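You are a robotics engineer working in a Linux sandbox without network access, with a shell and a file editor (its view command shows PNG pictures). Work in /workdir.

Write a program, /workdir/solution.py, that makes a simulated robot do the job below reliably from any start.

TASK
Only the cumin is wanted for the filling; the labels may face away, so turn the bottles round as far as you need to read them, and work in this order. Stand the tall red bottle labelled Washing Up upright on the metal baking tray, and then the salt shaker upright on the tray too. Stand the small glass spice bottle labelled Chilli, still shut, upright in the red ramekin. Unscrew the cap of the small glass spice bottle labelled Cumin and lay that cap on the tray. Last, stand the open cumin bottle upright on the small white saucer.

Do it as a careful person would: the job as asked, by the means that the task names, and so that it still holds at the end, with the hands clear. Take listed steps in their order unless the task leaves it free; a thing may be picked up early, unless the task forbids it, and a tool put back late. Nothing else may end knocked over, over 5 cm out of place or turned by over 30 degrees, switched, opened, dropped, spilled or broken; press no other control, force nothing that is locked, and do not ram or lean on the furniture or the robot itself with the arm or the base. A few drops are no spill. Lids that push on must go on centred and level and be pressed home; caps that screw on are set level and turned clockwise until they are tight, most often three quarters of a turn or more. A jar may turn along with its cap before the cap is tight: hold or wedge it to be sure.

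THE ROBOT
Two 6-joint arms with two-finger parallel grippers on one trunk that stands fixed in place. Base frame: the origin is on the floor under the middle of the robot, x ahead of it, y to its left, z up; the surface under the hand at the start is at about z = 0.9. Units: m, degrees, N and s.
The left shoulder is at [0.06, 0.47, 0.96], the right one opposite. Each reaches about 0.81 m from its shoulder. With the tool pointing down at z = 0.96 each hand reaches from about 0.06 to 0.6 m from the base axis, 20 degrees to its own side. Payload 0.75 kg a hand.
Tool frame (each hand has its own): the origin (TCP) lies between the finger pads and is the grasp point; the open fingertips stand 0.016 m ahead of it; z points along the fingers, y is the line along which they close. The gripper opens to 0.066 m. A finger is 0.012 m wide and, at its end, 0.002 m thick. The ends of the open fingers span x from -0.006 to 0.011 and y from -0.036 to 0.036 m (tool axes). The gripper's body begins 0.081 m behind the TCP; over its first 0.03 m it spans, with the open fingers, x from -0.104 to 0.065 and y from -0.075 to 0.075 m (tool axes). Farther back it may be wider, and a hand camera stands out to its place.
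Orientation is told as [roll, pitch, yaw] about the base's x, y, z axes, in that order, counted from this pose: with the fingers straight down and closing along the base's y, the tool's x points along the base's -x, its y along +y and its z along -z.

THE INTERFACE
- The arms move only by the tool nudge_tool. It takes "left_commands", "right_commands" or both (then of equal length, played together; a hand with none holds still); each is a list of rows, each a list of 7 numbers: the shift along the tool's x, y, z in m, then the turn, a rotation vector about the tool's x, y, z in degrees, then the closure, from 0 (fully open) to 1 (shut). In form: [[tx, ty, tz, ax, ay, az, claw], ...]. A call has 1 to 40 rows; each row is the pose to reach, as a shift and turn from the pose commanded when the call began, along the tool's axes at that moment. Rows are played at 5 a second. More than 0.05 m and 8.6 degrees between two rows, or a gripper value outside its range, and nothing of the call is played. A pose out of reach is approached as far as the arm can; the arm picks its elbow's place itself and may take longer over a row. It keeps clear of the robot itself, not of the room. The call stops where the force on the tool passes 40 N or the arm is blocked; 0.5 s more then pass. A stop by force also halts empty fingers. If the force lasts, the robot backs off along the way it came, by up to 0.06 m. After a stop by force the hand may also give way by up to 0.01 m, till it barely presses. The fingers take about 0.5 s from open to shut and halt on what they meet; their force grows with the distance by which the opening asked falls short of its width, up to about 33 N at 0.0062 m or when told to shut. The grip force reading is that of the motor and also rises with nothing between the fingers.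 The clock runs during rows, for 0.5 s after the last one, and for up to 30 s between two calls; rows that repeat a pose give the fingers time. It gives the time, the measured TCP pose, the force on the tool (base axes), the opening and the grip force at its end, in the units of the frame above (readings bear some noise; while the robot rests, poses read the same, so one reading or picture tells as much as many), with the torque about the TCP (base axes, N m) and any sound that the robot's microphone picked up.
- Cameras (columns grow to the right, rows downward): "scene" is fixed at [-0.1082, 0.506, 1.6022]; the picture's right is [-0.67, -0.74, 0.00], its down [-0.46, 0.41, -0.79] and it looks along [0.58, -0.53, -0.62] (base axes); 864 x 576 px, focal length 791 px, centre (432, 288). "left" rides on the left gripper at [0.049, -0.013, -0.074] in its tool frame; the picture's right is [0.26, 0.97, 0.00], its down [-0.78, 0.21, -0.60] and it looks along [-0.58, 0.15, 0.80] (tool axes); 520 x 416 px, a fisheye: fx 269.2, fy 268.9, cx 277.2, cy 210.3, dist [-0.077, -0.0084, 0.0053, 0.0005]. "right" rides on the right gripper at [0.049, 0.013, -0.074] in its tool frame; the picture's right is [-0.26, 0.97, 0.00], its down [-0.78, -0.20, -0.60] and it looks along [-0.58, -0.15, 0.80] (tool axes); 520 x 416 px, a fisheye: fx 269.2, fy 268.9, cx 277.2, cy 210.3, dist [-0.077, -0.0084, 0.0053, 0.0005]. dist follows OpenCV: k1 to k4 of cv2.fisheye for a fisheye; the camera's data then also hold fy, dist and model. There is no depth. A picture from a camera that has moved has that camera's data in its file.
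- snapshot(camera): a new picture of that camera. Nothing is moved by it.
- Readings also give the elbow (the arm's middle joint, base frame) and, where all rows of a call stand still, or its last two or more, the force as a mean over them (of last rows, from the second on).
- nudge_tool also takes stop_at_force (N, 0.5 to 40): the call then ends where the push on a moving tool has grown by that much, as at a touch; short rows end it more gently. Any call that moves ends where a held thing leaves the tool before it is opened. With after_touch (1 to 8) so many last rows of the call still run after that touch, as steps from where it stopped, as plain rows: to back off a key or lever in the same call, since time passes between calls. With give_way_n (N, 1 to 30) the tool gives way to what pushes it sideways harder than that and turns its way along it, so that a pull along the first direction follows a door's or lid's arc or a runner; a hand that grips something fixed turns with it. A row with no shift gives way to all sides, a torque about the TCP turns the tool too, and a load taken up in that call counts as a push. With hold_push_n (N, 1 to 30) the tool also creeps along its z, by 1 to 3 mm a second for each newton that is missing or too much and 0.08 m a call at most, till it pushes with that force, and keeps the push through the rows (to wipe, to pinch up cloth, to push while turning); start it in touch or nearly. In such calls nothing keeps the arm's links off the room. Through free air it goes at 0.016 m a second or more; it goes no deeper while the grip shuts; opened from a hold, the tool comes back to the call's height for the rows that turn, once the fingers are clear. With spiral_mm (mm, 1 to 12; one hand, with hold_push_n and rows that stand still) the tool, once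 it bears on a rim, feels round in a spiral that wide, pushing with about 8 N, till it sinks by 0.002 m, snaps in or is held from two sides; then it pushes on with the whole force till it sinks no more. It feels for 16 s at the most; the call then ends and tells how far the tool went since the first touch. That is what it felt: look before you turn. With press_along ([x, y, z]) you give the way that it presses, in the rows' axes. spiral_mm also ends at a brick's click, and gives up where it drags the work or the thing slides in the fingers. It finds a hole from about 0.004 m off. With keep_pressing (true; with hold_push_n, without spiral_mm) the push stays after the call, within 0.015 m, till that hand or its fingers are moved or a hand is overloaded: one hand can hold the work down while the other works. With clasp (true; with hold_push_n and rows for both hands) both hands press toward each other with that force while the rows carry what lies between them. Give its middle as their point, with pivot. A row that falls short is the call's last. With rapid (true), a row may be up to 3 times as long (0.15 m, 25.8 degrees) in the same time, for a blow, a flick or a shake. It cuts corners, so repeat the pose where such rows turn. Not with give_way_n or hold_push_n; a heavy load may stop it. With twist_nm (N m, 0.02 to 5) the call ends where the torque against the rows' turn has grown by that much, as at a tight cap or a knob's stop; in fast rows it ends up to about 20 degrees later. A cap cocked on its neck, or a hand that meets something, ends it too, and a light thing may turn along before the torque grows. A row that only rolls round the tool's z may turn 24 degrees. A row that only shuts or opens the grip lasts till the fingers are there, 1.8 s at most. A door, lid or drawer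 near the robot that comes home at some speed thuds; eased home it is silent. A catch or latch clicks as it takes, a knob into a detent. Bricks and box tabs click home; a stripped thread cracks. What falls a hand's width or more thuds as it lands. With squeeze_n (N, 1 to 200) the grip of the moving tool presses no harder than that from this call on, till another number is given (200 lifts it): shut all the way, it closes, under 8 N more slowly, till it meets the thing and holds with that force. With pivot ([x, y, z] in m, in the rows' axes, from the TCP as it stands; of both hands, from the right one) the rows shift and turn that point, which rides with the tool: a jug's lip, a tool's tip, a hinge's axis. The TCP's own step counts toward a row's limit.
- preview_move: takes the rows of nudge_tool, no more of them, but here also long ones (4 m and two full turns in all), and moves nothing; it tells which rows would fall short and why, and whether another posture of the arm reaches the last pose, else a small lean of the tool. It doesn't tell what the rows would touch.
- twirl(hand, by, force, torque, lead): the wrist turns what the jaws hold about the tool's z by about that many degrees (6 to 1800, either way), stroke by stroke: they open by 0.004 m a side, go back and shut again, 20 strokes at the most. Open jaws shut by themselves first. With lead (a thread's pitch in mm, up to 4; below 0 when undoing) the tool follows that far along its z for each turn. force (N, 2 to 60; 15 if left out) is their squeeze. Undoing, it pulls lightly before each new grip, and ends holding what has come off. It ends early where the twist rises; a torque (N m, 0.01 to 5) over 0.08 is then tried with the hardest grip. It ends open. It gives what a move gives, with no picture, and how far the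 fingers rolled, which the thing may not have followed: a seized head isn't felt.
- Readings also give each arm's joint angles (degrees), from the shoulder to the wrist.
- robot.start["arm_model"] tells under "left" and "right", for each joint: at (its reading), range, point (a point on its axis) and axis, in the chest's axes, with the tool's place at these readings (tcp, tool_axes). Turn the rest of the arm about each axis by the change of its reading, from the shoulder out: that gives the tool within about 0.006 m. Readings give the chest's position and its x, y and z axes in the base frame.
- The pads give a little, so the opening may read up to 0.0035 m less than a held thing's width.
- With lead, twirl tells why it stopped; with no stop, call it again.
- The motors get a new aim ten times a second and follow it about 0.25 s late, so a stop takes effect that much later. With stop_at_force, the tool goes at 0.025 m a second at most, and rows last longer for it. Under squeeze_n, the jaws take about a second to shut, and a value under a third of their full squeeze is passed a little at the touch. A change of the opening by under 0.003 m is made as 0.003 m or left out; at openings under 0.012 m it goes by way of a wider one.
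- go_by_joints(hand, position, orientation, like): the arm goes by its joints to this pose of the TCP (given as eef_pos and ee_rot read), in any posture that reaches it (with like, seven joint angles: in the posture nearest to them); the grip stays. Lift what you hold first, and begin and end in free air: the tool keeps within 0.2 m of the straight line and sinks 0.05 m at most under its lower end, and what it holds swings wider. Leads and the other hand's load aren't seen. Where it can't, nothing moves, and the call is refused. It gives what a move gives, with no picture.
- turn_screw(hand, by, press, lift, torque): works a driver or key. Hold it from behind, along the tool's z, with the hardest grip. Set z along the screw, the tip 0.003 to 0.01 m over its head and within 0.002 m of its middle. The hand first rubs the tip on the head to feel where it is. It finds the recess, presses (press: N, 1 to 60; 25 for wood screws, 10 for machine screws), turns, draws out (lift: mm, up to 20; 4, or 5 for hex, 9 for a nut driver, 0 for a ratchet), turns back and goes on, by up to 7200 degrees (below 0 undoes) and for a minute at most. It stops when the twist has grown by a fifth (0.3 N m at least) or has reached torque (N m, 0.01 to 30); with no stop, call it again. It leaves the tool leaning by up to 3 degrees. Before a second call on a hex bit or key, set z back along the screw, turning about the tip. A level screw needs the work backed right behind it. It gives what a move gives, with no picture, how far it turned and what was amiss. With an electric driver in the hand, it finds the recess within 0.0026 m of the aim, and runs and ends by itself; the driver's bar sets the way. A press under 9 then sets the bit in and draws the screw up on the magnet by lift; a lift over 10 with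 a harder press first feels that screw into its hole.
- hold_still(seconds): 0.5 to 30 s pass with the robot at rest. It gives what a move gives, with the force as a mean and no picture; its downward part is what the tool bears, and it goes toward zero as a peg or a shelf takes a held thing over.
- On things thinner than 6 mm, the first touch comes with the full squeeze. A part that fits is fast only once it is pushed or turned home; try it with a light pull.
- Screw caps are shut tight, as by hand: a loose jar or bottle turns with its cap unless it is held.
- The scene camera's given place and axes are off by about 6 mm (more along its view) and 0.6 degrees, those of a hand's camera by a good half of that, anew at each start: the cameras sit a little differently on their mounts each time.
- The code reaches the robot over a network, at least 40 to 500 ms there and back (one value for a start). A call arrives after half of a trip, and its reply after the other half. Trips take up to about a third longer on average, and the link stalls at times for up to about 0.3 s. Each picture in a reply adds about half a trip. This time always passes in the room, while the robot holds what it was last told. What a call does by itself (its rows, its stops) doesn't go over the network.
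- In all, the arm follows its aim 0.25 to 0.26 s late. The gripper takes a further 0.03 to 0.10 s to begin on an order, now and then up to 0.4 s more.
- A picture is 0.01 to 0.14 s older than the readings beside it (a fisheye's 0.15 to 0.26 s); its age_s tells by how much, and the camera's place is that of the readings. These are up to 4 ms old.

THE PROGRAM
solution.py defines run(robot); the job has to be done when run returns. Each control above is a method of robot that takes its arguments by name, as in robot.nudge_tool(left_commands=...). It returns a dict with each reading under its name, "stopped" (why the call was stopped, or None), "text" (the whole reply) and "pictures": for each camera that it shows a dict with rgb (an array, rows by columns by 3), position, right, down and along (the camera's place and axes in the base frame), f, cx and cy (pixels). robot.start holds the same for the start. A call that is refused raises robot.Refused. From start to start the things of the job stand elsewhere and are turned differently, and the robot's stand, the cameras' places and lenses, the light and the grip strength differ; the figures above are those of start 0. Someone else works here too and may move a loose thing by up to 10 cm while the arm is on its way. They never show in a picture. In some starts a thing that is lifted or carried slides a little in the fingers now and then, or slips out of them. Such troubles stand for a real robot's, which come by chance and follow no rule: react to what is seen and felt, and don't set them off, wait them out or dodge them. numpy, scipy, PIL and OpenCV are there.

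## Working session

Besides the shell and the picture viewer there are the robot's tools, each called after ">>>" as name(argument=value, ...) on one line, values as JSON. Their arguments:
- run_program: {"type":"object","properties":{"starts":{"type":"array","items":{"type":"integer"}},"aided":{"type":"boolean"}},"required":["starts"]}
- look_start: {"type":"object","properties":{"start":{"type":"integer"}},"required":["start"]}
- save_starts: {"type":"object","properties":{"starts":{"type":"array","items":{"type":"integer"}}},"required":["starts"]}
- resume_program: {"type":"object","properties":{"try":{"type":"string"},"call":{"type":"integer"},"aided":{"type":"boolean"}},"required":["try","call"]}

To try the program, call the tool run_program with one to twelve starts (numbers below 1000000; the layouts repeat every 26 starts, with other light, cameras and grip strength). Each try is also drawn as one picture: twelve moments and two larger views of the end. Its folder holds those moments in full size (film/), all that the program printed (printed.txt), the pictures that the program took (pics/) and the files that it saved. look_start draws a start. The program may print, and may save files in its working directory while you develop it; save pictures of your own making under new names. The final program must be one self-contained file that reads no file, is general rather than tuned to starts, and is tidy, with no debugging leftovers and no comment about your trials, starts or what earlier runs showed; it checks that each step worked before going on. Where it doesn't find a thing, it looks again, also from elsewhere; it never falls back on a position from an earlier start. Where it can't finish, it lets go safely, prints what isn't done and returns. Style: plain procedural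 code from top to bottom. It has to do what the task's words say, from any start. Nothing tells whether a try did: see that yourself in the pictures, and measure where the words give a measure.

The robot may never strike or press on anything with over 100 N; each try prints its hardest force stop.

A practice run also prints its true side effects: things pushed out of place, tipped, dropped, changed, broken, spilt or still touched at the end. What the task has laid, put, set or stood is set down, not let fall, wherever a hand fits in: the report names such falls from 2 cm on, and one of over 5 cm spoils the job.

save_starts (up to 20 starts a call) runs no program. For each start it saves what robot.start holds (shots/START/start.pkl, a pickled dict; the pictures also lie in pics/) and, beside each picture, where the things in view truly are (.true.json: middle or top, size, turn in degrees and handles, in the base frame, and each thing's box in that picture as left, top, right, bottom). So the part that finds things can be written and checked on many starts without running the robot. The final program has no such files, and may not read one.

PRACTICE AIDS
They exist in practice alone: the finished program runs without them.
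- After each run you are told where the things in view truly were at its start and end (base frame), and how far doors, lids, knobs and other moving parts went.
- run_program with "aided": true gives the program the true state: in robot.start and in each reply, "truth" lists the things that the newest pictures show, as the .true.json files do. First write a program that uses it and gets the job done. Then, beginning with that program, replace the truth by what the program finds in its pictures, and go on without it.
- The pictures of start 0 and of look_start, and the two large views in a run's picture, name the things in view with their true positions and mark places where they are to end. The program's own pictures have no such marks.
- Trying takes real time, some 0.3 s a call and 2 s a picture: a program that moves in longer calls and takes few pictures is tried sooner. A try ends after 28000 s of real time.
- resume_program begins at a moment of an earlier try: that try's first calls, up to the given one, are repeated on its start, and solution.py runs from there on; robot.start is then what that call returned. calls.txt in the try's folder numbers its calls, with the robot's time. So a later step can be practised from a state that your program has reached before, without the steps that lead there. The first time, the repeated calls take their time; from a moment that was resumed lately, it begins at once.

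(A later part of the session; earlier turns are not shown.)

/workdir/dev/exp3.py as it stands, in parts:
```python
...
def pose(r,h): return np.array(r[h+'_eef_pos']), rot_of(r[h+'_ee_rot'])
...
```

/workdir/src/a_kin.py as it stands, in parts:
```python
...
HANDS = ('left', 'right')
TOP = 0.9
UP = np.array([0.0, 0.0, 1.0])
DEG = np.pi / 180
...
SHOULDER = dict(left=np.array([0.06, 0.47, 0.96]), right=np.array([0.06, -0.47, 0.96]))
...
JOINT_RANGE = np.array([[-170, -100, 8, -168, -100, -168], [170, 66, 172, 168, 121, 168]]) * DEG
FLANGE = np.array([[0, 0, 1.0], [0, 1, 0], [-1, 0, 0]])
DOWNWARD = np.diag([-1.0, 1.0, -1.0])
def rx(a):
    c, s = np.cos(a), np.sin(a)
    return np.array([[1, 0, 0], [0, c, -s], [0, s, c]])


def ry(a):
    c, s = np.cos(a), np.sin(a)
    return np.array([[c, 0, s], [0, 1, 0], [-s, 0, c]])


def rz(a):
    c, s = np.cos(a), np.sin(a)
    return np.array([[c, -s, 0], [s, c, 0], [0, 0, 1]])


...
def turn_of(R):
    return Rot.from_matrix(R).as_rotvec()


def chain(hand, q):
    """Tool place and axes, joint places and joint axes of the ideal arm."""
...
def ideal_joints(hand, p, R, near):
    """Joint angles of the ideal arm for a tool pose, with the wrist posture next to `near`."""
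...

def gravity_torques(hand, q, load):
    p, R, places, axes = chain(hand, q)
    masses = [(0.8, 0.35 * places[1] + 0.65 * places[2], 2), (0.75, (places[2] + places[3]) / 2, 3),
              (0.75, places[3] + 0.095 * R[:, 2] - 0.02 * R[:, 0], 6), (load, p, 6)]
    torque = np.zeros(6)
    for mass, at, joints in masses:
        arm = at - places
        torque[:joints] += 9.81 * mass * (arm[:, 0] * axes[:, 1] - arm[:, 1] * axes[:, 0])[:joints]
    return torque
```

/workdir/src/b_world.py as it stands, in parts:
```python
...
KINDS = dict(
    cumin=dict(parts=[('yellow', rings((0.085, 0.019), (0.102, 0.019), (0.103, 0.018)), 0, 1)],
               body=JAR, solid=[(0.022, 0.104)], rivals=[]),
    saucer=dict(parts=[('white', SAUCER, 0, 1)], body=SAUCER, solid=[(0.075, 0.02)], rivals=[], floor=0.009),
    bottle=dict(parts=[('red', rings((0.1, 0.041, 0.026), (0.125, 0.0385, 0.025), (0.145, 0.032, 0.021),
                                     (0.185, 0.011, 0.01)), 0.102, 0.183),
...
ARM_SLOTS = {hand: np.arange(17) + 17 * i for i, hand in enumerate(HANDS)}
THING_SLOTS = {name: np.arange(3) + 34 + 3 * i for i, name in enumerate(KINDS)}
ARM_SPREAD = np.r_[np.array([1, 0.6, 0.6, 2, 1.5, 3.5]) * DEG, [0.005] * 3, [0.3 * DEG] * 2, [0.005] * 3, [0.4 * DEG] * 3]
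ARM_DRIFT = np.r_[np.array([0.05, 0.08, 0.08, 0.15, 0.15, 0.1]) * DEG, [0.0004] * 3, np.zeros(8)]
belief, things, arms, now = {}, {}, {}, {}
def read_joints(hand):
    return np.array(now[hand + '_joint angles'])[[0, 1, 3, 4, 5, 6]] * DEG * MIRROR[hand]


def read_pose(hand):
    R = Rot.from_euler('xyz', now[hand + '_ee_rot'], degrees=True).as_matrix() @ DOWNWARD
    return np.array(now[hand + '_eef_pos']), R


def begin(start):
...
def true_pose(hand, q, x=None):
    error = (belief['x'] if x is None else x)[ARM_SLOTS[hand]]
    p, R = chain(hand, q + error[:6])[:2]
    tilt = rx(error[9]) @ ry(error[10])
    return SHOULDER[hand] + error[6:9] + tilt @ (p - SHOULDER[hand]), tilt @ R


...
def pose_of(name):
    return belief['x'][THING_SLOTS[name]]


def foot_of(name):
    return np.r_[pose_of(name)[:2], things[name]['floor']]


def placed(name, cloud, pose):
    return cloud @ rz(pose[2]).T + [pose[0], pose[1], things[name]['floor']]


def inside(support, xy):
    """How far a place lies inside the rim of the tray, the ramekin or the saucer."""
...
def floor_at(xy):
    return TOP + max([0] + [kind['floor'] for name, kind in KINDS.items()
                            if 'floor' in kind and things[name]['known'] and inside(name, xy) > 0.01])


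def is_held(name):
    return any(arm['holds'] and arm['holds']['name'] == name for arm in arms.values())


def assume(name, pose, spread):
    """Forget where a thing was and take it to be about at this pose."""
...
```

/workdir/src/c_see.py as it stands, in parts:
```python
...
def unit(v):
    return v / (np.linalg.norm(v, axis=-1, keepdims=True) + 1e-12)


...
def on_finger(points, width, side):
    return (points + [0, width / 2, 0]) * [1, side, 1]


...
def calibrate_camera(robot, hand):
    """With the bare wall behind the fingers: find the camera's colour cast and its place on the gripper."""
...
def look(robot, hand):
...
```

```bash
cd /workdir; sed -i 's/np.array(\[1, 0.6, 0.6, 2, 1.5, 3.5\])/np.array([1.2, 0.6, 0.6, 3, 1.5, 3.5])/' src/b_world.py
cat > src/d_move.py <<'E'


# ---------------------------------------------------------------- moving
# A stance is [x, y, z, pitch, swing, roll]: the true place of the TCP, how far the fingers dip below level, how far
# they point aside from straight away from the shoulder, and their roll.

def arm_frame(hand):
    error = belief['x'][ARM_SLOTS[hand]]
    return error[:6], SHOULDER[hand] + error[6:9], rx(error[9]) @ ry(error[10])


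def stance_axes(hand, stance):
    _, shoulder, tilt = arm_frame(hand)
    out = (stance[:3] - shoulder) @ tilt
    return tilt @ rz(np.arctan2(out[1], out[0]) + stance[4] * DEG) @ ry(stance[3] * DEG) @ rx(stance[5] * DEG) @ FLANGE


def joints_for(hand, stance, near=np.zeros(6)):
    """The joint readings at a stance, or None if it is out of reach."""
    offsets, shoulder, tilt = arm_frame(hand)
    q = ideal_joints(hand, SHOULDER[hand] + (stance[:3] - shoulder) @ tilt, tilt.T @ stance_axes(hand, stance), near)
    if q is not None and (q - offsets > JOINT_RANGE[0]).all() and (q - offsets < JOINT_RANGE[1]).all():
        return q - offsets


def raised(stance, by):
    return stance + [0, 0, by, 0, 0, 0]


def straight(hand, stances, near):
    """Joint path along straight lines through the stances, or None if the arm cannot follow them."""
    path = []
    for a, b in zip(stances, stances[1:]):
        for stance in np.linspace(a, b, int(max(np.linalg.norm((b - a)[:3]) / 0.015, abs(b - a)[3:].max() / 6)) + 2):
            near = joints_for(hand, stance, near)
            if near is None or (path and abs(near - path[-1]).max() > 30 * DEG):
                return None
            path.append(near)
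    return path


def trailing(hand, q, play):
    """How far the soft joints come to rest from their order, by gravity and by friction against their last way."""
    torque = gravity_torques(hand, q)
    sag = np.array([0.03, 0.26, -0.09, 0, 0, 0]) + np.array([0, 0.184, 0.09, 1.2, 0.4, 0]) * torque
    friction = np.array([0.1, 0.43, 0.42, 0.1, 0.24, 0.2]) + np.array([0, 0.1, 0, 0, 0, 0]) * abs(torque)
    return (sag - friction * play) * DEG


def send(robot, hand, poses, claws, **options):
    """Play rows through these ordered poses. False if the call was cut short."""
    arm = arms[hand]
    p0, R0 = arm['aim']
    rows = [[*((p - p0) @ R0), *(turn_of(R0.T @ R) / DEG), float(claw)] for (p, R), claw in zip(poses, claws)]
    reply = robot.nudge_tool(**{hand + '_commands': rows}, **options)
    now.update(reply)
    arm.update(aim=poses[-1], claw=claws[-1])
    cut = bool(reply['stopped']) or 'short' in reply['text']
    if cut:
        DBG4('CUT', hand, reply['text'][:400])
        arm.update(aim=read_pose(hand), order=read_joints(hand), play=np.zeros(6), in_step=False)
    return not cut


def follow(robot, hand, path, pace=0.03):
    """Ease along a joint path, ordering each joint ahead by what it will trail. Pace is in metres a row."""
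    arm = arms[hand]
    path = np.array([read_joints(hand), *path])
    poses = [chain(hand, q)[:2] for q in path]
    along = np.cumsum([0] + [max(np.linalg.norm(a[0] - b[0]), 0.3 * np.linalg.norm(turn_of(a[1].T @ b[1])),
                                 0.18 * abs(u - v).max(), 1e-6) for a, b, u, v in zip(poses, poses[1:], path, path[1:])])
    last = path[0]
    slack = last - trailing(hand, last, arm['play']) - arm['order']
    calls = int(along[-1] / pace / 28) + 1
    for call in range(calls):
        count = int(along[-1] / calls / pace) + (7 if along[-1] > 0.012 else 4)
        speed = np.minimum(1, np.minimum((np.arange(count) + 1) / 3, ((count - np.arange(count)) / 6) ** 1.6))
        marks = (call + np.cumsum(speed) / speed.sum()) * along[-1] / calls
        orders = []
        for q in np.stack([np.interp(marks, along, joint) for joint in path.T], 1):
            play = np.clip(arm['play'] + np.clip((q - last) / (0.1 * DEG), -0.7, 0.7), -1, 1)
            slack = arm['bias'] + (slack - arm['bias']) * np.exp(-abs(q - last) / (3 * DEG) - abs(play - arm['play']))
            arm.update(play=play, order=q - trailing(hand, q, play) - slack)
            orders.append(chain(hand, arm['order'])[:2])
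            last = q
        if not send(robot, hand, orders + orders[-1:] * 2, [arm['claw']] * (count + 2)):
            return False
    unexplained = read_joints(hand) - trailing(hand, last, arm['play']) - arm['order'] - arm['bias']
    arm['bias'] = arm['bias'] + 0.3 * np.clip(unexplained, -DEG, DEG) * (abs(last - path[0]) > 0.5 * DEG)
    return True


def tcp(hand):
    return true_pose(hand, read_joints(hand))[0]


def step_to(robot, hand, stance):
    """One short move; joints that are already right are left alone."""
    q = read_joints(hand)
    goal = joints_for(hand, stance, q)
    return goal is not None and follow(robot, hand, [np.where(abs(goal - q) < 0.09 * DEG, q, goal)], 0.012)


def settle(robot, hand, stance, level=0.002, height=0.003):
    for _ in range(8):
        off = tcp(hand) - stance[:3]
        if np.linalg.norm(off[:2]) < level and abs(off[2]) < height:
            break
        if not step_to(robot, hand, stance):
            return False
    DBG4('settled', hand, _, np.round((tcp(hand) - stance[:3]) * 1e3, 1))
    return np.linalg.norm(tcp(hand) - stance[:3]) < 0.007


def move_straight(robot, hand, stances, pace=0.012):
    path = straight(hand, stances, read_joints(hand))
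    return path is not None and follow(robot, hand, path[1:], pace)


def set_claw(robot, hand, claw, **options):
    start = 1 - now[hand + '_width'] / 0.066 if claw < arms[hand]['claw'] else arms[hand]['claw']
    claws = np.clip(np.r_[np.linspace(start, claw, 8)[1:], [claw] * 4], 0, 1)
    return send(robot, hand, [arms[hand]['aim']] * len(claws), claws, **options)


def get_in_step(robot, hand):
    """In free air, have the robot order a known pose, since rows count from the pose last ordered."""
    q = read_joints(hand)
    p, R = chain(hand, q)[:2]
    orientation = Rot.from_matrix(R @ DOWNWARD).as_euler('xyz', degrees=True)
    now.update(robot.go_by_joints(hand=hand, position=list(p), orientation=list(orientation), like=now[hand + '_joint angles']))
    arms[hand].update(aim=(p, R), order=q, play=np.zeros(6), bias=np.zeros(6), in_step=True)
E
cat > src/e_plan.py <<'E'


# ---------------------------------------------------------------- planning

def prism(corners, inner, outer):
    """Points on the edges and sides of a piece of the gripper: a polygon in x, z that spans y from inner to outer."""
    corners = np.c_[corners, np.broadcast_to(inner, len(corners)), np.broadcast_to(outer, len(corners))]
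    rim = np.concatenate([np.linspace(a, b, int(np.linalg.norm(b - a) / 0.014) + 1, endpoint=False)
                          for a, b in zip(corners, np.roll(corners, -1, 0))])
    return np.array([[x, y, z] for x, z, a, b in rim for y in np.linspace(a, b, int((b - a) / 0.02) + 2)])


FINGER = prism([(-0.003, 0.016), (0.01, 0.016), (0.018, -0.032), (0.028, -0.055), (0.018, -0.08), (-0.025, -0.08),
                (-0.031, -0.055)], [0, 0, 0.005, 0.006, 0.006, 0.006, 0.006], [0.003, 0.003, 0.023, 0.03, 0.03, 0.03, 0.03])
GRIPPER = np.concatenate([
    on_finger(FINGER, 0.066, 1), on_finger(FINGER, 0.066, -1),
    prism([(0.02, -0.08), (0.02, -0.103), (-0.026, -0.103), (-0.026, -0.08)], -0.077, 0.077),
    prism([(0.044, -0.087), (0.057, -0.078), (0.066, -0.09), (0.053, -0.1)], -0.024, 0.024),
    prism([(-0.06, -0.118), (-0.104, -0.097), (-0.114, -0.119), (-0.073, -0.139)], -0.021, 0.021),
    prism([(0.02, -0.11), (0.03, -0.23), (-0.037, -0.23), (-0.035, -0.11)], -0.03, 0.03)])
FOREARM = np.linspace(0, 1, 12)[:, None]


def clearance(points, ignore=(), floor=True):
    """The least distance of the points from the counter and the things on it."""
    least = points[..., 2].min() - TOP if floor else 1.0
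    for name, kind in KINDS.items():
        if things[name]['known'] and name not in ignore and not is_held(name):
            above = points[..., 2] - things[name]['floor']
            if name == 'tray':
                gaps = [(-inside(name, points[..., :2]), above - 0.018)]
            else:
                apart = np.linalg.norm(points[..., :2] - pose_of(name)[:2], axis=-1)
                gaps = [(apart - radius, above - height) for radius, height in kind['solid']]
            least = min([least] + [np.maximum(*gap).min() for gap in gaps])
    return least


def hand_clearance(hand, q, ignore=()):
    p, R = true_pose(hand, q)
    places = chain(hand, q)[2]
    forearm = places[2] + FOREARM * (places[3] - places[2])
    return min(clearance(p + GRIPPER @ R.T, ignore), clearance(forearm) - 0.045)


def sweep(corners):
    return np.concatenate([np.linspace(a, b, int(abs(b - a).max() / (3 * DEG)) + 2)[1:] for a, b in zip(corners, corners[1:])])


def spare_room(hand, path):
    """How much more room the empty hand has along a path than it should; it needs less near the two ends."""
    places = np.array([true_pose(hand, q)[0] for q in path])
    from_ends = np.minimum(*(np.linalg.norm(places - end, axis=1) for end in places[[0, -1]]))
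    at_ends = min(hand_clearance(hand, q) for q in path[[0, -1]])
    needed = np.minimum(0.035, min(at_ends - 0.004, 0.008) + 0.25 * from_ends)
    return min(hand_clearance(hand, q) - need for q, need in zip(path, needed))


def travel(robot, hand, stance):
    """Take the empty hand to a stance by the shortest of a few ways that keeps clear of the things."""
    start, goal = read_joints(hand), joints_for(hand, stance)
    if goal is None:
        return False
    ways = [[start, goal]]
    for reach, height, pitch in ((0.5, 1.17, 45), (0.4, 1.2, 50), (0.55, 1.25, 30), (0.35, 1.28, 45), (0.25, 1.25, 60)):
        vias = [joints_for(hand, np.r_[SHOULDER[hand][:2] + reach * np.array([np.cos(q[0]), np.sin(q[0])]), height, pitch, 0, 0])
                for q in (start, goal)]
        if vias[0] is not None and vias[1] is not None:
            ways += [[start, vias[0], goal], [start, vias[1], goal], [start, *vias, goal]]
    best = (-np.inf, None)
    for way in sorted(ways, key=lambda way: np.linalg.norm(np.diff(way, axis=0), axis=1).sum()):
        path = np.r_[[start], sweep(way)]
        best = max(best, (spare_room(hand, path), path), key=lambda pair: pair[0])
        if best[0] >= 0:
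            break
    DBG4('travel', hand, np.round(stance, 3), round(best[0], 3))
    return follow(robot, hand, best[1][1:])


def hover_height(hand, stance, name):
    """How far above a stance the whole gripper is over the top of the thing."""
    lowest = (GRIPPER @ stance_axes(hand, stance).T)[:, 2].min() + stance[2]
    return things[name]['floor'] + KINDS[name]['solid'][-1][1] + 0.014 - lowest


def stance_cost(hand, stance, rise, ignore):
    """How unwelcome a stance and the way up from it are, by tight room and a stretched arm."""
    low, high = joints_for(hand, stance), joints_for(hand, raised(stance, rise))
    if low is None or high is None or abs(high - low)[3] > 60 * DEG:
        return np.inf
    room = hand_clearance(hand, low, ignore)
    if room < 0.007:
        return np.inf
    stretch = max(0, 45 - min(low[2], high[2]) / DEG)
    return (max(0, 0.022 - room) / 0.006) ** 2 + (stretch / 12) ** 2 + (stance[4] / 25) ** 2


def landing_spots(name, goal):
    """Where the foot of a thing may go on a goal, each with how unwelcome it is, the best first."""
    radius = KINDS[name]['solid'][0][0]
    if goal == 'counter':
        spots = np.array([[x, y] for x in np.arange(0.37, 0.54, 0.02) for y in np.arange(-0.1, 0.32, 0.02)])
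        costs = (np.linalg.norm(spots - WORK_SPOT, axis=1) / 0.06) ** 2
    elif goal == 'tray':
        axes = rz(pose_of(goal)[2])[:2, :2]
        spots = np.array([[x, y] for x in np.arange(-0.1, 0.11, 0.02) for y in np.arange(-0.16, 0.17, 0.02)])
        costs = (np.linalg.norm(spots - TRAY_SPOTS[name], axis=1) / 0.05) ** 2
        spots = pose_of(goal)[:2] + spots @ axes.T
        costs[inside(goal, spots) < radius + 0.014] = np.inf
    else:
        return [(0, np.r_[pose_of(goal)[:2], TOP + KINDS[goal]['floor']])]
    found = []
    for k in np.argsort(costs)[:np.isfinite(costs).sum()]:
        foot = np.r_[spots[k], floor_at(spots[k])]
        room = clearance(foot[None], (name, goal), False) - radius if foot[2] == TOP or goal == 'tray' else 0
        if room > 0.015:
            found.append((costs[k] + (max(0, 0.06 - room) / 0.02) ** 2, foot))
    return sorted(found, key=lambda pair: pair[0])


def carry_height(goal):
    return 0.06 if goal == 'ramekin' else 0.035


def set_down_stances(hand, name, goal, grip):
    """The stances that set a thing on its goal, when held at this (pitch, height), the best first."""
    found = []
    for cost, foot in landing_spots(name, goal):
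        if found and cost > min(pair[0] for pair in found) + 1:
            break
        for swing in (0, -20, 20):
            stance = np.r_[foot + grip[1] * UP, grip[0], swing, 0]
            total = cost + stance_cost(hand, stance, 0.07, (name,))
            if np.isfinite(total):
                found.append((total, stance))
    return sorted(found, key=lambda pair: pair[0])


def best_grasp(name, goal, hands):
    """The hand and stance that take a thing best for setting it on its goal."""
    best = (np.inf, None, None)
    for hand in hands:
        for pitch, height, cost in GRIPS[name]:
            options = []
            for swing in (0, -20, 20, -40, 40):
                stance = np.r_[foot_of(name) + height * UP, pitch, swing, 0]
                options.append((cost + stance_cost(hand, stance, hover_height(hand, stance, name), (name,)), stance))
            cost, stance = min(options, key=lambda pair: pair[0])
            if cost < best[0]:
                ends = set_down_stances(hand, name, goal, (pitch, height))
                if ends and cost + ends[0][0] < best[0]:
                    best = (cost + ends[0][0], hand, stance)
    return best


def carry_way(hand, start, end, goal):
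    """Stances that carry the held thing from one stance to just above another: low, and round other things."""
    body, near = arms[hand]['holds']['body'], read_joints(hand)
    aside = np.r_[unit(np.cross(end[:3] - start[:3], UP)), 0, 0, 0]
    best = (-np.inf, None)
    for extra in (0, 0.04, 0.09, 0.13):
        level = max(start[2], end[2] + carry_height(goal) + extra)
        a, b = (raised(stance, level - stance[2]) for stance in (start, end))
        for share, detour in [(0.5, 0)] + [(s, d * side) for d in (0.04, 0.08, 0.12) for s in (0.5, 0.2, 0.8) for side in (1, -1)]:
            way = [start, a, a + share * (b - a) + detour * aside, b]
            path = straight(hand, way[1:], near)
            if path is not None:
                poses = [true_pose(hand, q) for q in path]
                load = np.array([p + body @ R.T for p, R in poses])
                room = min(clearance(load) + 0.005, *(hand_clearance(hand, q) for q in path))
                wanted = min(0.015, hand_clearance(hand, path[0]), hand_clearance(hand, path[-1])) - 0.002
                if load[..., 0].min() > 0.3 or detour == 0:
                    best = max(best, (room - wanted, way + [raised(end, carry_height(goal))]), key=lambda pair: pair[0])
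            if best[0] >= 0:
                return best[1]
    return best[1] if best[0] > -0.008 else None
E
cat > src/f_job.py <<'E'


# ---------------------------------------------------------------- the job

WORK_SPOT = np.array([0.39, 0.13])
TRAY_SPOTS = dict(bottle=(0.02, 0.0), salt=(-0.08, -0.08), cap=(-0.08, 0.14))
# (pitch, height on the thing, how unwelcome)
JAR_GRIPS = [(30, 0.062, 0), (40, 0.062, 0.2), (22, 0.062, 0.7), (50, 0.065, 1), (65, 0.075, 2), (35, 0.094, 4), (80, 0.085, 4)]
GRIPS = dict(bottle=[(20, 0.2, 0), (30, 0.2, 0.3), (10, 0.2, 1), (45, 0.202, 3)],
             salt=[(45, 0.055, 0), (35, 0.055, 0.3), (55, 0.06, 0.5), (25, 0.06, 1.5), (70, 0.068, 2)],
             chilli=JAR_GRIPS, cumin=JAR_GRIPS)
PARKED = dict(left=np.array([0.3, 0.56, 1.3, 55, 0, 0]), right=np.array([0.3, -0.45, 1.25, 55, 0, 0]))
VIEWPOINTS = dict(
    left=np.array([[0.33, 0.25, 1.27, 68, 0, 0], [0.3, 0.39, 1.28, 72, 0, 0], [0.27, 0.14, 1.24, 68, 0, 0], [0.45, 0.22, 1.27, 55, 0, 0]]),
    right=np.array([[0.29, -0.06, 1.2, 64, 0, 0], [0.42, -0.12, 1.19, 62, 0, 0], [0.3, -0.22, 1.24, 70, 0, 0]]))


def park(robot, hand):
    if np.linalg.norm(tcp(hand) - PARKED[hand][:3]) > 0.03:
        travel(robot, hand, PARKED[hand])
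    if not arms[hand]['in_step']:
        get_in_step(robot, hand)


def other(hand):
    return HANDS[1 - HANDS.index(hand)]


def get_ready(robot):
    for hand in HANDS:
        q = read_joints(hand)
        tucked = joints_for(hand, np.r_[SHOULDER[hand][:2] + 0.28 * np.array([np.cos(q[0]), np.sin(q[0])]), 1.28, 65, 0, 0])
        follow(robot, hand, sweep([q, tucked]))
        get_in_step(robot, hand)
        park(robot, hand)
    for hand in ('right', 'left'):
        for y, roll in ((0.45, 0), (0.3, 0), (0.4, 40)):
            travel(robot, hand, np.array([0.45, y if hand == 'left' else y - 0.7, 1.34, 5, 0, roll]))
            if calibrate_camera(robot, hand):
                break
            DBG4('calibration failed', hand)
        park(robot, hand)
    for hand, count in (('left', 3), ('right', 2)):
        for stance in VIEWPOINTS[hand][:count]:
            travel(robot, hand, stance)
            look(robot, hand)
        park(robot, hand)


def find(robot, names, hand='left'):
    """Look from one viewpoint after another until each of these things has been seen anew."""
    since = now['time']
    for hand in (hand, other(hand)):
        park(robot, other(hand))
        for stance in VIEWPOINTS[hand]:
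            travel(robot, hand, stance)
            look(robot, hand)
            if all(things[name]['seen'] > since for name in names if name in KINDS):
                return True
    return False


def sees(robot, hand, name):
    look(robot, hand)
    return things[name]['seen'] == now['time']


def reach_for(robot, hand, name, stance):
    """Hover over a thing, check that it is still there, and lower the open fingers round it. Gives the stance reached."""
    park(robot, other(hand))
    rise = hover_height(hand, stance, name)
    if not travel(robot, hand, raised(stance, rise)) or not sees(robot, hand, name):
        return None
    if np.linalg.norm(pose_of(name)[:2] - stance[:2]) > 0.012:
        return None
    stance = np.r_[pose_of(name)[:2], stance[2:]]
    if settle(robot, hand, raised(stance, rise)) and move_straight(robot, hand, [raised(stance, rise), stance]):
        if settle(robot, hand, stance):
            return stance
    move_straight(robot, hand, [stance, raised(stance, rise)])


def close_on(robot, hand, name):
    set_claw(robot, hand, 1)
    DBG4('closed', hand, name, now[hand + '_width'], now[hand + '_gripper_force'])
    p, R = true_pose(hand, read_joints(hand))
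    body = (placed(name, KINDS[name]['body'], pose_of(name)) - p) @ R
    arms[hand]['holds'] = dict(name=name, body=body, width=now[hand + '_width'], height=p[2] - things[name]['floor'])
    return still_holds(hand)


def still_holds(hand):
    return now[hand + '_width'] > 0.01


def lower_to_touch(robot, hand, stance):
    """Go down in small steps until the hand stops following, a little below the stance at most."""
    stuck = 0
    while stuck < 2 and tcp(hand)[2] > stance[2] - 0.02 and still_holds(hand):
        z = tcp(hand)[2]
        if not step_to(robot, hand, raised(stance, z - stance[2] - 0.004)):
            break
        stuck = stuck + 1 if tcp(hand)[2] > z - 0.0015 else 0
        DBG4('  down', np.round((tcp(hand) - stance[:3]) * 1e3, 1), now[hand + '_ft_force'])
    return stuck == 2


def let_go(robot, hand, stance):
    """Open the fingers and rise clear of the thing."""
    name = arms[hand]['holds']['name']
    stance = np.r_[tcp(hand), stance[3:]]
    set_claw(robot, hand, 0)
    arms[hand]['holds'] = None
    assume(name, np.r_[stance[:2], pose_of(name)[2]], 0.01)
    for rise in np.array([1, 0.8, 0.6]) * hover_height(hand, stance, name):
        if move_straight(robot, hand, [stance, raised(stance, rise)]):
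            break


def carry(robot, hand, stance, goal):
    """Take the held thing from a stance to its goal and set it down there."""
    held = arms[hand]['holds']
    for _, end in set_down_stances(hand, held['name'], goal, (stance[3], held['height']))[:6]:
        way = carry_way(hand, stance, end, goal)
        if way:
            DBG4('way', np.round(way, 3).tolist())
            ok = move_straight(robot, hand, way[:2]) and still_holds(hand)
            DBG4('lifted', now[hand + '_width'])
            look(robot, hand)
            ok = ok and move_straight(robot, hand, way[1:], 0.018) and still_holds(hand)
            DBG4('carried', now[hand + '_width'])
            look(robot, hand)
            ok = ok and settle(robot, hand, way[-1]) and move_straight(robot, hand, [way[-1], raised(end, 0.014)])
            if ok:
                lower_to_touch(robot, hand, end)
            stance = end
            break
    let_go(robot, hand, stance)


def stands_on(name, goal):
    return inside(goal, pose_of(name)[:2]) > dict(tray=0.012 + KINDS[name]['solid'][0][0], ramekin=0.02, saucer=0.055)[goal]


def shift(robot, name, goal):
    """One attempt at moving a thing to a goal."""
    cost, hand, stance = best_grasp(name, goal, HANDS)
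    DBG4('PLAN', name, goal, cost, hand, stance)
    if hand is None:
        return False
    stance = reach_for(robot, hand, name, stance)
    if stance is not None:
        if close_on(robot, hand, name):
            carry(robot, hand, stance, goal)
        else:
            let_go(robot, hand, stance)
        look(robot, hand)
    find(robot, [name, goal], hand)
    return True


def stand(robot, name, goal):
    for _ in range(3):
        if stands_on(name, goal):
            return True
        if not shift(robot, name, goal) and not shift(robot, name, 'counter'):
            return False
    return stands_on(name, goal)


def run(robot):
    begin(robot.start)
    get_ready(robot)
    for name, goal in (('bottle', 'tray'), ('salt', 'tray'), ('chilli', 'ramekin')):
        print(name, stand(robot, name, goal))
    shift(robot, 'cumin', 'counter')
    for hand in HANDS:
        park(robot, hand)
E
python - <<'E'
s=open('/workdir/src/a_kin.py').read()
s=s.replace("def gravity_torques(hand, q, load):\n    p, R,","def gravity_torques(hand, q):\n    _, R,").replace(", 6), (load, p, 6)]",", 6)]")
open('/workdir/src/a_kin.py','w').write(s)
E
cat > src/z_debug.py <<'E'


import pickle, time, traceback
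_L = {}
_LOG = open('log.txt', 'w')
_REC = []
def DBG(name, view, near, vis, score, pose): _L[name] = '%s %.2f/%.1f' % (name[:3], near, vis) + (' G%.2f(%.2f,%.2f)' % (score, *pose[:2]) if score != near else '')
def DBG2(name, view, s, n): _L[name] += ' s%.0f' % s
def DBG4(*a): print('%.0f' % now['time'], *a, file=_LOG, flush=True)
def DBG3(view):
    DBG4('look#%d' % len(_REC), view['hand'][0], ' | '.join(v for v in _L.values() if '/0.0' not in v)); _L.clear()
    import copy
    _REC.append(dict(hand=view['hand'], jpg=cv2.imencode('.png', view['lens']['rgb'])[1], lens={k: v for k, v in view['lens'].items() if k != 'rgb'},
                     belief=copy.deepcopy(belief), things=copy.deepcopy(things), arms=copy.deepcopy(arms), now={k: v for k, v in now.items() if k not in ('pictures', 'arm_model')}))
_run = run
def run(robot):
    t0 = time.process_time()
    try: _run(robot)
    finally:
        DBG4('cpu', time.process_time() - t0)
        pickle.dump(_REC, open('rec.pkl', 'wb'))
E
cat > build.sh <<'E'
#!/bin/bash
cd /workdir; cat src/a_kin.py src/b_world.py src/c_see.py src/d_move.py src/e_plan.py src/f_job.py $1 src/z_debug.py > solution.py; python -m py_compile solution.py
E
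chmod +x build.sh; ./build.sh
cat > tmp/layouts.py <<'E'
import pickle,glob,json,numpy as np
NAME={'washing-up liquid':'bottle','baking tray':'tray','salt shaker':'salt','ramekin':'ramekin','saucer':'saucer'}
def layout(n):
    T={};J=[]
    for m in (n,n+26):
      for f in glob.glob('/workdir/shots/%d/pics/*.true.json'%m):
        d=json.load(open(f));d=d if isinstance(d,list) else d.get('things',d.get('truth'))
        for t in d:
            if t['name'] in NAME: T[NAME[t['name']]]=t['centre'][:2]
            if t['name'] in('spice jar','lid') and all(np.linalg.norm(np.subtract(j,t['centre'][:2]))>.01 for j in J): J.append(t['centre'][:2])
    return T,J
if __name__=='__main__':
    for n in range(26): print(n,*layout(n))
E
python tmp/layouts.py | cut -c1-220
```

```text
0 {'bottle': [0.36, 0.327], 'tray': [0.66, 0.23], 'salt': [0.38, 0.21], 'ramekin': [0.58, -0.05], 'saucer': [0.43, -0.11]} [[0.473, 0.101], [0.352, 0.114]]
1 {'bottle': [0.44, 0.339], 'tray': [0.66, 0.23], 'salt': [0.38, 0.21], 'ramekin': [0.58, -0.05], 'saucer': [0.43, -0.11]} [[0.351, 0.145], [0.471, 0.181]]
2 {'bottle': [0.371, 0.367], 'tray': [0.66, 0.23], 'salt': [0.38, 0.21], 'ramekin': [0.58, -0.05], 'saucer': [0.43, -0.11]} [[0.319, 0.042], [0.448, 0.154]]
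3 {'bottle': [0.433, 0.401], 'tray': [0.66, 0.23], 'salt': [0.38, 0.21], 'ramekin': [0.58, -0.05], 'saucer': [0.43, -0.11]} [[0.317, 0.015], [0.429, 0.063]]
4 {'bottle': [0.31, 0.379], 'tray': [0.66, 0.23], 'salt': [0.38, 0.21], 'ramekin': [0.58, -0.05], 'saucer': [0.43, -0.11]} [[0.428, 0.059], [0.362, 0.144]]
5 {'bottle': [0.334, 0.38], 'tray': [0.66, 0.23], 'salt': [0.38, 0.21], 'ramekin': [0.58, -0.05], 'saucer': [0.43, -0.11]} [[0.299, 0.032], [0.446, 0.19]]
6 {'bottle': [0.429, 0.378], 'tray': [0.66, 0.23], 'salt': [0.38, 0.21], 'ramekin': [0.58, -0.05], 'saucer': [0.43, -0.11]} [[0.297, -0.057], [0.355, 0.074]]
7 {'bottle': [0.439, 0.343], 'tray': [0.66, 0.23], 'salt': [0.38, 0.21], 'ramekin': [0.58, -0.05], 'saucer': [0.43, -0.11]} [[0.415, 0.047], [0.483, 0.228]]
8 {'bottle': [0.375, 0.302], 'tray': [0.66, 0.23], 'salt': [0.38, 0.21], 'ramekin': [0.58, -0.05], 'saucer': [0.43, -0.11]} [[0.364, 0.134], [0.416, 0.029]]
9 {'bottle': [0.353, 0.325], 'tray': [0.66, 0.23], 'salt': [0.38, 0.21], 'ramekin': [0.58, -0.05], 'saucer': [0.43, -0.11]} [[0.404, 0.067], [0.467, 0.182]]
10 {'bottle': [0.46, 0.34], 'tray': [0.66, 0.23], 'salt': [0.38, 0.21], 'ramekin': [0.58, -0.05], 'saucer': [0.43, -0.11]} [[0.317, -0.068], [0.386, 0.121]]
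11 {'bottle': [0.404, 0.302], 'tray': [0.66, 0.23], 'salt': [0.38, 0.21], 'ramekin': [0.58, -0.05], 'saucer': [0.43, -0.11]} [[0.328, 0.133], [0.457, 0.17]]
12 {'bottle': [0.342, 0.201], 'tray': [0.71, 0.18], 'salt': [0.43, 0.16], 'ramekin': [0.63, -0.1], 'saucer': [0.48, -0.16]} [[0.368, -0.007], [0.523, 0.165]]
13 {'bottle': [0.346, 0.429], 'tray': [0.66, 0.28], 'salt': [0.38, 0.26], 'ramekin': [0.58, 0.0], 'saucer': [0.43, -0.06]} [[0.362, 0.14], [0.448, 0.24]]
14 {'bottle': [0.422, 0.374], 'tray': [0.71, 0.23], 'salt': [0.43, 0.21], 'ramekin': [0.63, -0.05], 'saucer': [0.48, -0.11]} [[0.335, -0.061], [0.533, 0.202]]
15 {'bottle': [0.373, 0.327], 'tray': [0.71, 0.23], 'salt': [0.43, 0.21], 'ramekin': [0.63, -0.05], 'saucer': [0.48, -0.11]} [[0.521, 0.055], [0.395, 0.116]]
16 {'bottle': [0.427, 0.293], 'tray': [0.66, 0.23], 'salt': [0.38, 0.21], 'ramekin': [0.58, -0.05], 'saucer': [0.43, -0.11]} [[0.433, 0.014], [0.42, 0.146]]
17 {'bottle': [0.338, 0.43], 'tray': [0.66, 0.28], 'salt': [0.38, 0.26], 'ramekin': [0.58, 0.0], 'saucer': [0.43, -0.06]} [[0.407, 0.084], [0.345, 0.196]]
18 {'bottle': [0.516, 0.336], 'tray': [0.71, 0.18], 'salt': [0.43, 0.16], 'ramekin': [0.63, -0.1], 'saucer': [0.48, -0.16]} [[0.411, -0.045], [0.523, 0.144]]
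19 {'bottle': [0.49, 0.301], 'tray': [0.71, 0.18], 'salt': [0.43, 0.16], 'ramekin': [0.63, -0.1], 'saucer': [0.48, -0.16]} [[0.499, 0.026], [0.515, 0.112]]
20 {'bottle': [0.37, 0.344], 'tray': [0.71, 0.18], 'salt': [0.43, 0.16], 'ramekin': [0.63, -0.1], 'saucer': [0.48, -0.16]} [[0.394, 0.081], [0.478, 0.061]]
21 {'bottle': [0.433, 0.365], 'tray': [0.71, 0.28], 'salt': [0.43, 0.26], 'ramekin': [0.63, 0.0], 'saucer': [0.48, -0.06]} [[0.404, 0.098], [0.411, 0.194]]
22 {'bottle': [0.338, 0.307], 'tray': [0.66, 0.23], 'salt': [0.38, 0.21], 'ramekin': [0.58, -0.05], 'saucer': [0.43, -0.11]} [[0.3, 0.069], [0.471, 0.022]]
23 {'bottle': [0.335, 0.288], 'tray': [0.66, 0.23], 'salt': [0.38, 0.21], 'ramekin': [0.58, -0.05], 'saucer': [0.43, -0.11]} [[0.341, 0.016], [0.322, 0.125]]
24 {'bottle': [0.461, 0.364], 'tray': [0.66, 0.23], 'salt': [0.38, 0.21], 'ramekin': [0.58, -0.05], 'saucer': [0.43, -0.11]} [[0.313, 0.147], [0.438, 0.127]]
25 {'bottle': [0.434, 0.28], 'tray': [0.71, 0.18], 'salt': [0.43, 0.16], 'ramekin': [0.63, -0.1], 'saucer': [0.48, -0.16]} [[0.517, -0.044], [0.494, 0.097]]
```

```bash
cd /workdir && cat build.sh && wc -l src/* && cat src/a_kin.py src/b_world.py
```

```text
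#!/bin/bash
cd /workdir; cat src/a_kin.py src/b_world.py src/c_see.py src/d_move.py src/e_plan.py src/f_job.py $1 src/z_debug.py > solution.py; python -m py_compile solution.py
   77 src/a_kin.py
  150 src/b_world.py
  232 src/c_see.py
  132 src/d_move.py
  176 src/e_plan.py
  178 src/f_job.py
   77 src/x_motion0.py
   21 src/z_debug.py
 1043 total
import cv2
import numpy as np
from scipy.spatial.transform import Rotation as Rot

HANDS = ('left', 'right')
TOP = 0.9
UP = np.array([0.0, 0.0, 1.0])
DEG = np.pi / 180
UPPER, FORE, HAND, CRANK = 0.3059, 0.300, 0.1997, np.arctan2(0.06, 0.3)
SHOULDER = dict(left=np.array([0.06, 0.47, 0.96]), right=np.array([0.06, -0.47, 0.96]))
MIRROR = dict(left=np.array([-1, 1, 1, -1, 1, -1]), right=np.ones(6))
JOINT_RANGE = np.array([[-170, -100, 8, -168, -100, -168], [170, 66, 172, 168, 121, 168]]) * DEG
FLANGE = np.array([[0, 0, 1.0], [0, 1, 0], [-1, 0, 0]])
DOWNWARD = np.diag([-1.0, 1.0, -1.0])


def rx(a):
    c, s = np.cos(a), np.sin(a)
    return np.array([[1, 0, 0], [0, c, -s], [0, s, c]])


def ry(a):
    c, s = np.cos(a), np.sin(a)
    return np.array([[c, 0, s], [0, 1, 0], [-s, 0, c]])


def rz(a):
    c, s = np.cos(a), np.sin(a)
    return np.array([[c, -s, 0], [s, c, 0], [0, 0, 1]])


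def turn_by(vector):
    return cv2.Rodrigues(np.asarray(vector, float))[0]


def turn_of(R):
    return Rot.from_matrix(R).as_rotvec()


def chain(hand, q):
    """Tool place and axes, joint places and joint axes of the ideal arm."""
    base = rz(q[0])
    elbow = SHOULDER[hand] + base @ ry(q[1] + CRANK)[:, 2] * UPPER
    fore = base @ ry(q[1] + q[2] - np.pi / 2)
    wrist = elbow + fore[:, 0] * FORE
    rolled = fore @ rx(q[3])
    R = rolled @ ry(q[4]) @ rx(q[5]) @ FLANGE
    places = np.array([SHOULDER[hand], SHOULDER[hand], elbow, wrist, wrist, wrist])
    axes = np.array([UP, base[:, 1], base[:, 1], fore[:, 0], rolled[:, 1], R[:, 2]])
    return wrist + R[:, 2] * HAND, R, places, axes


def ideal_joints(hand, p, R, near):
    """Joint angles of the ideal arm for a tool pose, with the wrist posture next to `near`."""
    w = p - R[:, 2] * HAND - SHOULDER[hand]
    d = np.linalg.norm(w)
    if not 0.12 < d < UPPER + FORE - 0.003:
        return None
    swing = np.arctan2(w[1], w[0])
    lean = np.arctan2(np.hypot(w[0], w[1]), w[2]) - np.arccos((UPPER**2 + d * d - FORE**2) / (2 * UPPER * d))
    bend = np.pi - np.arccos((UPPER**2 + FORE**2 - d * d) / (2 * UPPER * FORE)) + CRANK
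    M = (rz(swing) @ ry(lean - CRANK + bend - np.pi / 2)).T @ R @ FLANGE.T
    roll = np.arctan2(M[1, 0], -M[2, 0])
    roll += np.pi * np.round((near[3] - roll) / np.pi)
    M = rx(roll).T @ M
    return np.array([swing, lean - CRANK, bend, roll, np.arctan2(-M[2, 0], M[0, 0]), np.arctan2(-M[1, 2], M[1, 1])])


def gravity_torques(hand, q):
    _, R, places, axes = chain(hand, q)
    masses = [(0.8, 0.35 * places[1] + 0.65 * places[2], 2), (0.75, (places[2] + places[3]) / 2, 3),
              (0.75, places[3] + 0.095 * R[:, 2] - 0.02 * R[:, 0], 6)]
    torque = np.zeros(6)
    for mass, at, joints in masses:
        arm = at - places
        torque[:joints] += 9.81 * mass * (arm[:, 0] * axes[:, 1] - arm[:, 1] * axes[:, 0])[:joints]
    return torque


# ---------------------------------------------------------------- the things and what is known of them

def rings(*profile):
    """Point cloud of level rings, each given as (height, radius) or (height, half length, half width)."""
    a = np.linspace(0, 2 * np.pi, 40, endpoint=False)
    return np.concatenate([np.c_[ring[1] * np.cos(a), ring[-1] * np.sin(a), np.full(40, ring[0])] for ring in profile])


def rounded_sheet(half_x, half_y, corner, *heights):
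    a = (np.arange(40) + 0.5) * np.pi / 20
    x = np.sign(np.cos(a)) * (half_x - corner) + corner * np.cos(a)
    y = np.sign(np.sin(a)) * (half_y - corner) + corner * np.sin(a)
    return np.concatenate([np.c_[x, y, np.full(40, z)] for z in heights])


JAR = rings((0, 0.0215), (0.103, 0.0215))
TRAY = rounded_sheet(0.135, 0.195, 0.025, 0.015, 0.0175)
SAUCER = rings((0.018, 0.0742), (0.0195, 0.0742))
# parts:  convex pieces that stand out in one colour, with the heights between which their outline shows
# body:   all of the thing;  solid: (radius, height) of cylinders that hold it;  rivals: things of a like colour
KINDS = dict(
    cumin=dict(parts=[('yellow', rings((0.085, 0.019), (0.102, 0.019), (0.103, 0.018)), 0, 1)],
               body=JAR, solid=[(0.022, 0.104)], rivals=[]),
    saucer=dict(parts=[('white', SAUCER, 0, 1)], body=SAUCER, solid=[(0.075, 0.02)], rivals=[], floor=0.009),
    bottle=dict(parts=[('red', rings((0.1, 0.041, 0.026), (0.125, 0.0385, 0.025), (0.145, 0.032, 0.021),
                                     (0.185, 0.011, 0.01)), 0.102, 0.183),
                       ('pale', rings((0.1926, 0.015), (0.207, 0.015)), 0, 0.193)],
                body=rings((0, 0.04, 0.026), (0.13, 0.04, 0.026), (0.225, 0.011)),
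                solid=[(0.042, 0.15), (0.03, 0.175), (0.018, 0.226)], rivals=[], yaws=np.arange(0, 180, 30) * DEG),
    ramekin=dict(parts=[('red', rings((0.002, 0.0425), (0.04, 0.043)), 0, 0.034), ('white', rings((0.045, 0.043)), 0, 1)],
                 body=rings((0, 0.043), (0.046, 0.045)), solid=[(0.045, 0.046)], rivals=['bottle', 'chilli'], floor=0.011),
    chilli=dict(parts=[('red', rings((0.055, 0.0185), (0.102, 0.019), (0.103, 0.018)), 0.057, 1)],
                body=JAR, solid=[(0.022, 0.104)], rivals=['bottle', 'ramekin']),
    tray=dict(parts=[('white', TRAY, 0, 1)], body=TRAY, solid=[], rivals=['bottle', 'chilli', 'cumin', 'salt', 'ramekin'],
              yaws=np.arange(-32, 33, 4) * DEG, floor=0.007),
    salt=dict(parts=[('white', rings((0.0036, 0.0175), (0.06, 0.0145)), 0, 0.058),
                     ('white', rings((0.077, 0.0156), (0.0865, 0.009)), 0, 1)],
              body=rings((0, 0.021), (0.088, 0.017)), solid=[(0.021, 0.089)],
              rivals=['bottle', 'chilli', 'cumin', 'saucer', 'ramekin']),
)
WORK_AREA = np.array([[0.25, -0.33], [0.86, 0.56]])

# One Kalman filter holds, for each arm, the errors of its joints (6), of its base's place (3) and tilt (2) and of
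# its camera's place (3) and turn (3), and for each thing its x, y and yaw.
ARM_SLOTS = {hand: np.arange(17) + 17 * i for i, hand in enumerate(HANDS)}
THING_SLOTS = {name: np.arange(3) + 34 + 3 * i for i, name in enumerate(KINDS)}
ARM_SPREAD = np.r_[np.array([1.2, 0.6, 0.6, 3, 1.5, 3.5]) * DEG, [0.005] * 3, [0.3 * DEG] * 2, [0.005] * 3, [0.4 * DEG] * 3]
ARM_DRIFT = np.r_[np.array([0.05, 0.08, 0.08, 0.15, 0.15, 0.1]) * DEG, [0.0004] * 3, np.zeros(8)]

belief, things, arms, now = {}, {}, {}, {}


def read_joints(hand):
    return np.array(now[hand + '_joint angles'])[[0, 1, 3, 4, 5, 6]] * DEG * MIRROR[hand]


def read_pose(hand):
    R = Rot.from_euler('xyz', now[hand + '_ee_rot'], degrees=True).as_matrix() @ DOWNWARD
    return np.array(now[hand + '_eef_pos']), R


def begin(start):
    now.update(start)
    belief['x'] = np.zeros(34 + 3 * len(KINDS))
    belief['P'] = np.diag(np.r_[ARM_SPREAD, ARM_SPREAD, np.ones(3 * len(KINDS))] ** 2)
    for name in KINDS:
        things[name] = dict(known=False, floor=TOP, seen=-1.0)
    for hand in HANDS:
        p, R = read_pose(hand)
        picture = start['pictures'][hand]
        axes = Rot.from_matrix(np.c_[picture['right'], picture['down'], picture['along']]).as_matrix()
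        arms[hand] = dict(mount=(R.T @ (picture['position'] - p), R.T @ axes), gain=np.ones(3),
                          looked=read_joints(hand), aim=(p, R), order=read_joints(hand), play=np.zeros(6),
                          bias=np.zeros(6), claw=0.0, in_step=False, holds=None)


def true_pose(hand, q, x=None):
    error = (belief['x'] if x is None else x)[ARM_SLOTS[hand]]
    p, R = chain(hand, q + error[:6])[:2]
    tilt = rx(error[9]) @ ry(error[10])
    return SHOULDER[hand] + error[6:9] + tilt @ (p - SHOULDER[hand]), tilt @ R


def camera_mount(hand, x):
    p, R = arms[hand]['mount']
    error = x[ARM_SLOTS[hand]]
    return p + error[11:14], R @ turn_by(error[14:])


def camera_pose(hand, q, x):
    p, R = true_pose(hand, q, x)
    offset, axes = camera_mount(hand, x)
    return p + R @ offset, R @ axes


def pose_of(name):
    return belief['x'][THING_SLOTS[name]]


def foot_of(name):
    return np.r_[pose_of(name)[:2], things[name]['floor']]


def placed(name, cloud, pose):
    return cloud @ rz(pose[2]).T + [pose[0], pose[1], things[name]['floor']]


def inside(support, xy):
    """How far a place lies inside the rim of the tray, the ramekin or the saucer."""
    pose = pose_of(support)
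    offset = (xy - pose[:2]) @ rz(pose[2])[:2, :2]
    if support == 'tray':
        return ([0.135, 0.195] - abs(offset)).min(-1)
    return KINDS[support]['solid'][0][0] - np.linalg.norm(offset, axis=-1)


def floor_at(xy):
    return TOP + max([0] + [kind['floor'] for name, kind in KINDS.items()
                            if 'floor' in kind and things[name]['known'] and inside(name, xy) > 0.01])


def is_held(name):
    return any(arm['holds'] and arm['holds']['name'] == name for arm in arms.values())


def assume(name, pose, spread):
    """Forget where a thing was and take it to be about at this pose."""
    slots = THING_SLOTS[name]
    belief['x'][slots] = pose
    belief['P'][slots, :] = belief['P'][:, slots] = 0
    belief['P'][slots, slots] = [spread**2, spread**2, 0.3]
    things[name].update(known=True, floor=TOP if 'floor' in KINDS[name] else floor_at(np.array(pose[:2])))


def filtered(misfit, slots, noise):
    """The belief after a measurement that says misfit(x) = 0, and how surprising that is."""
    prior, P = belief['x'], belief['P']
    x = prior.copy()
    for _ in range(3):
        r = misfit(x)
        J = np.zeros((len(r), len(x)))
        for k in slots:
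            J[:, k] = (misfit(x + 1e-5 * (np.arange(len(x)) == k)) - r) / 1e-5
        weight = np.linalg.inv(J @ P @ J.T + noise)
        pull = J.T @ weight @ (J @ (x - prior) - r)
        x = prior + P @ pull
    P_new = P - P @ J.T @ weight @ J @ P
    return dict(x=x, P=(P_new + P_new.T) / 2), pull @ P @ pull
```

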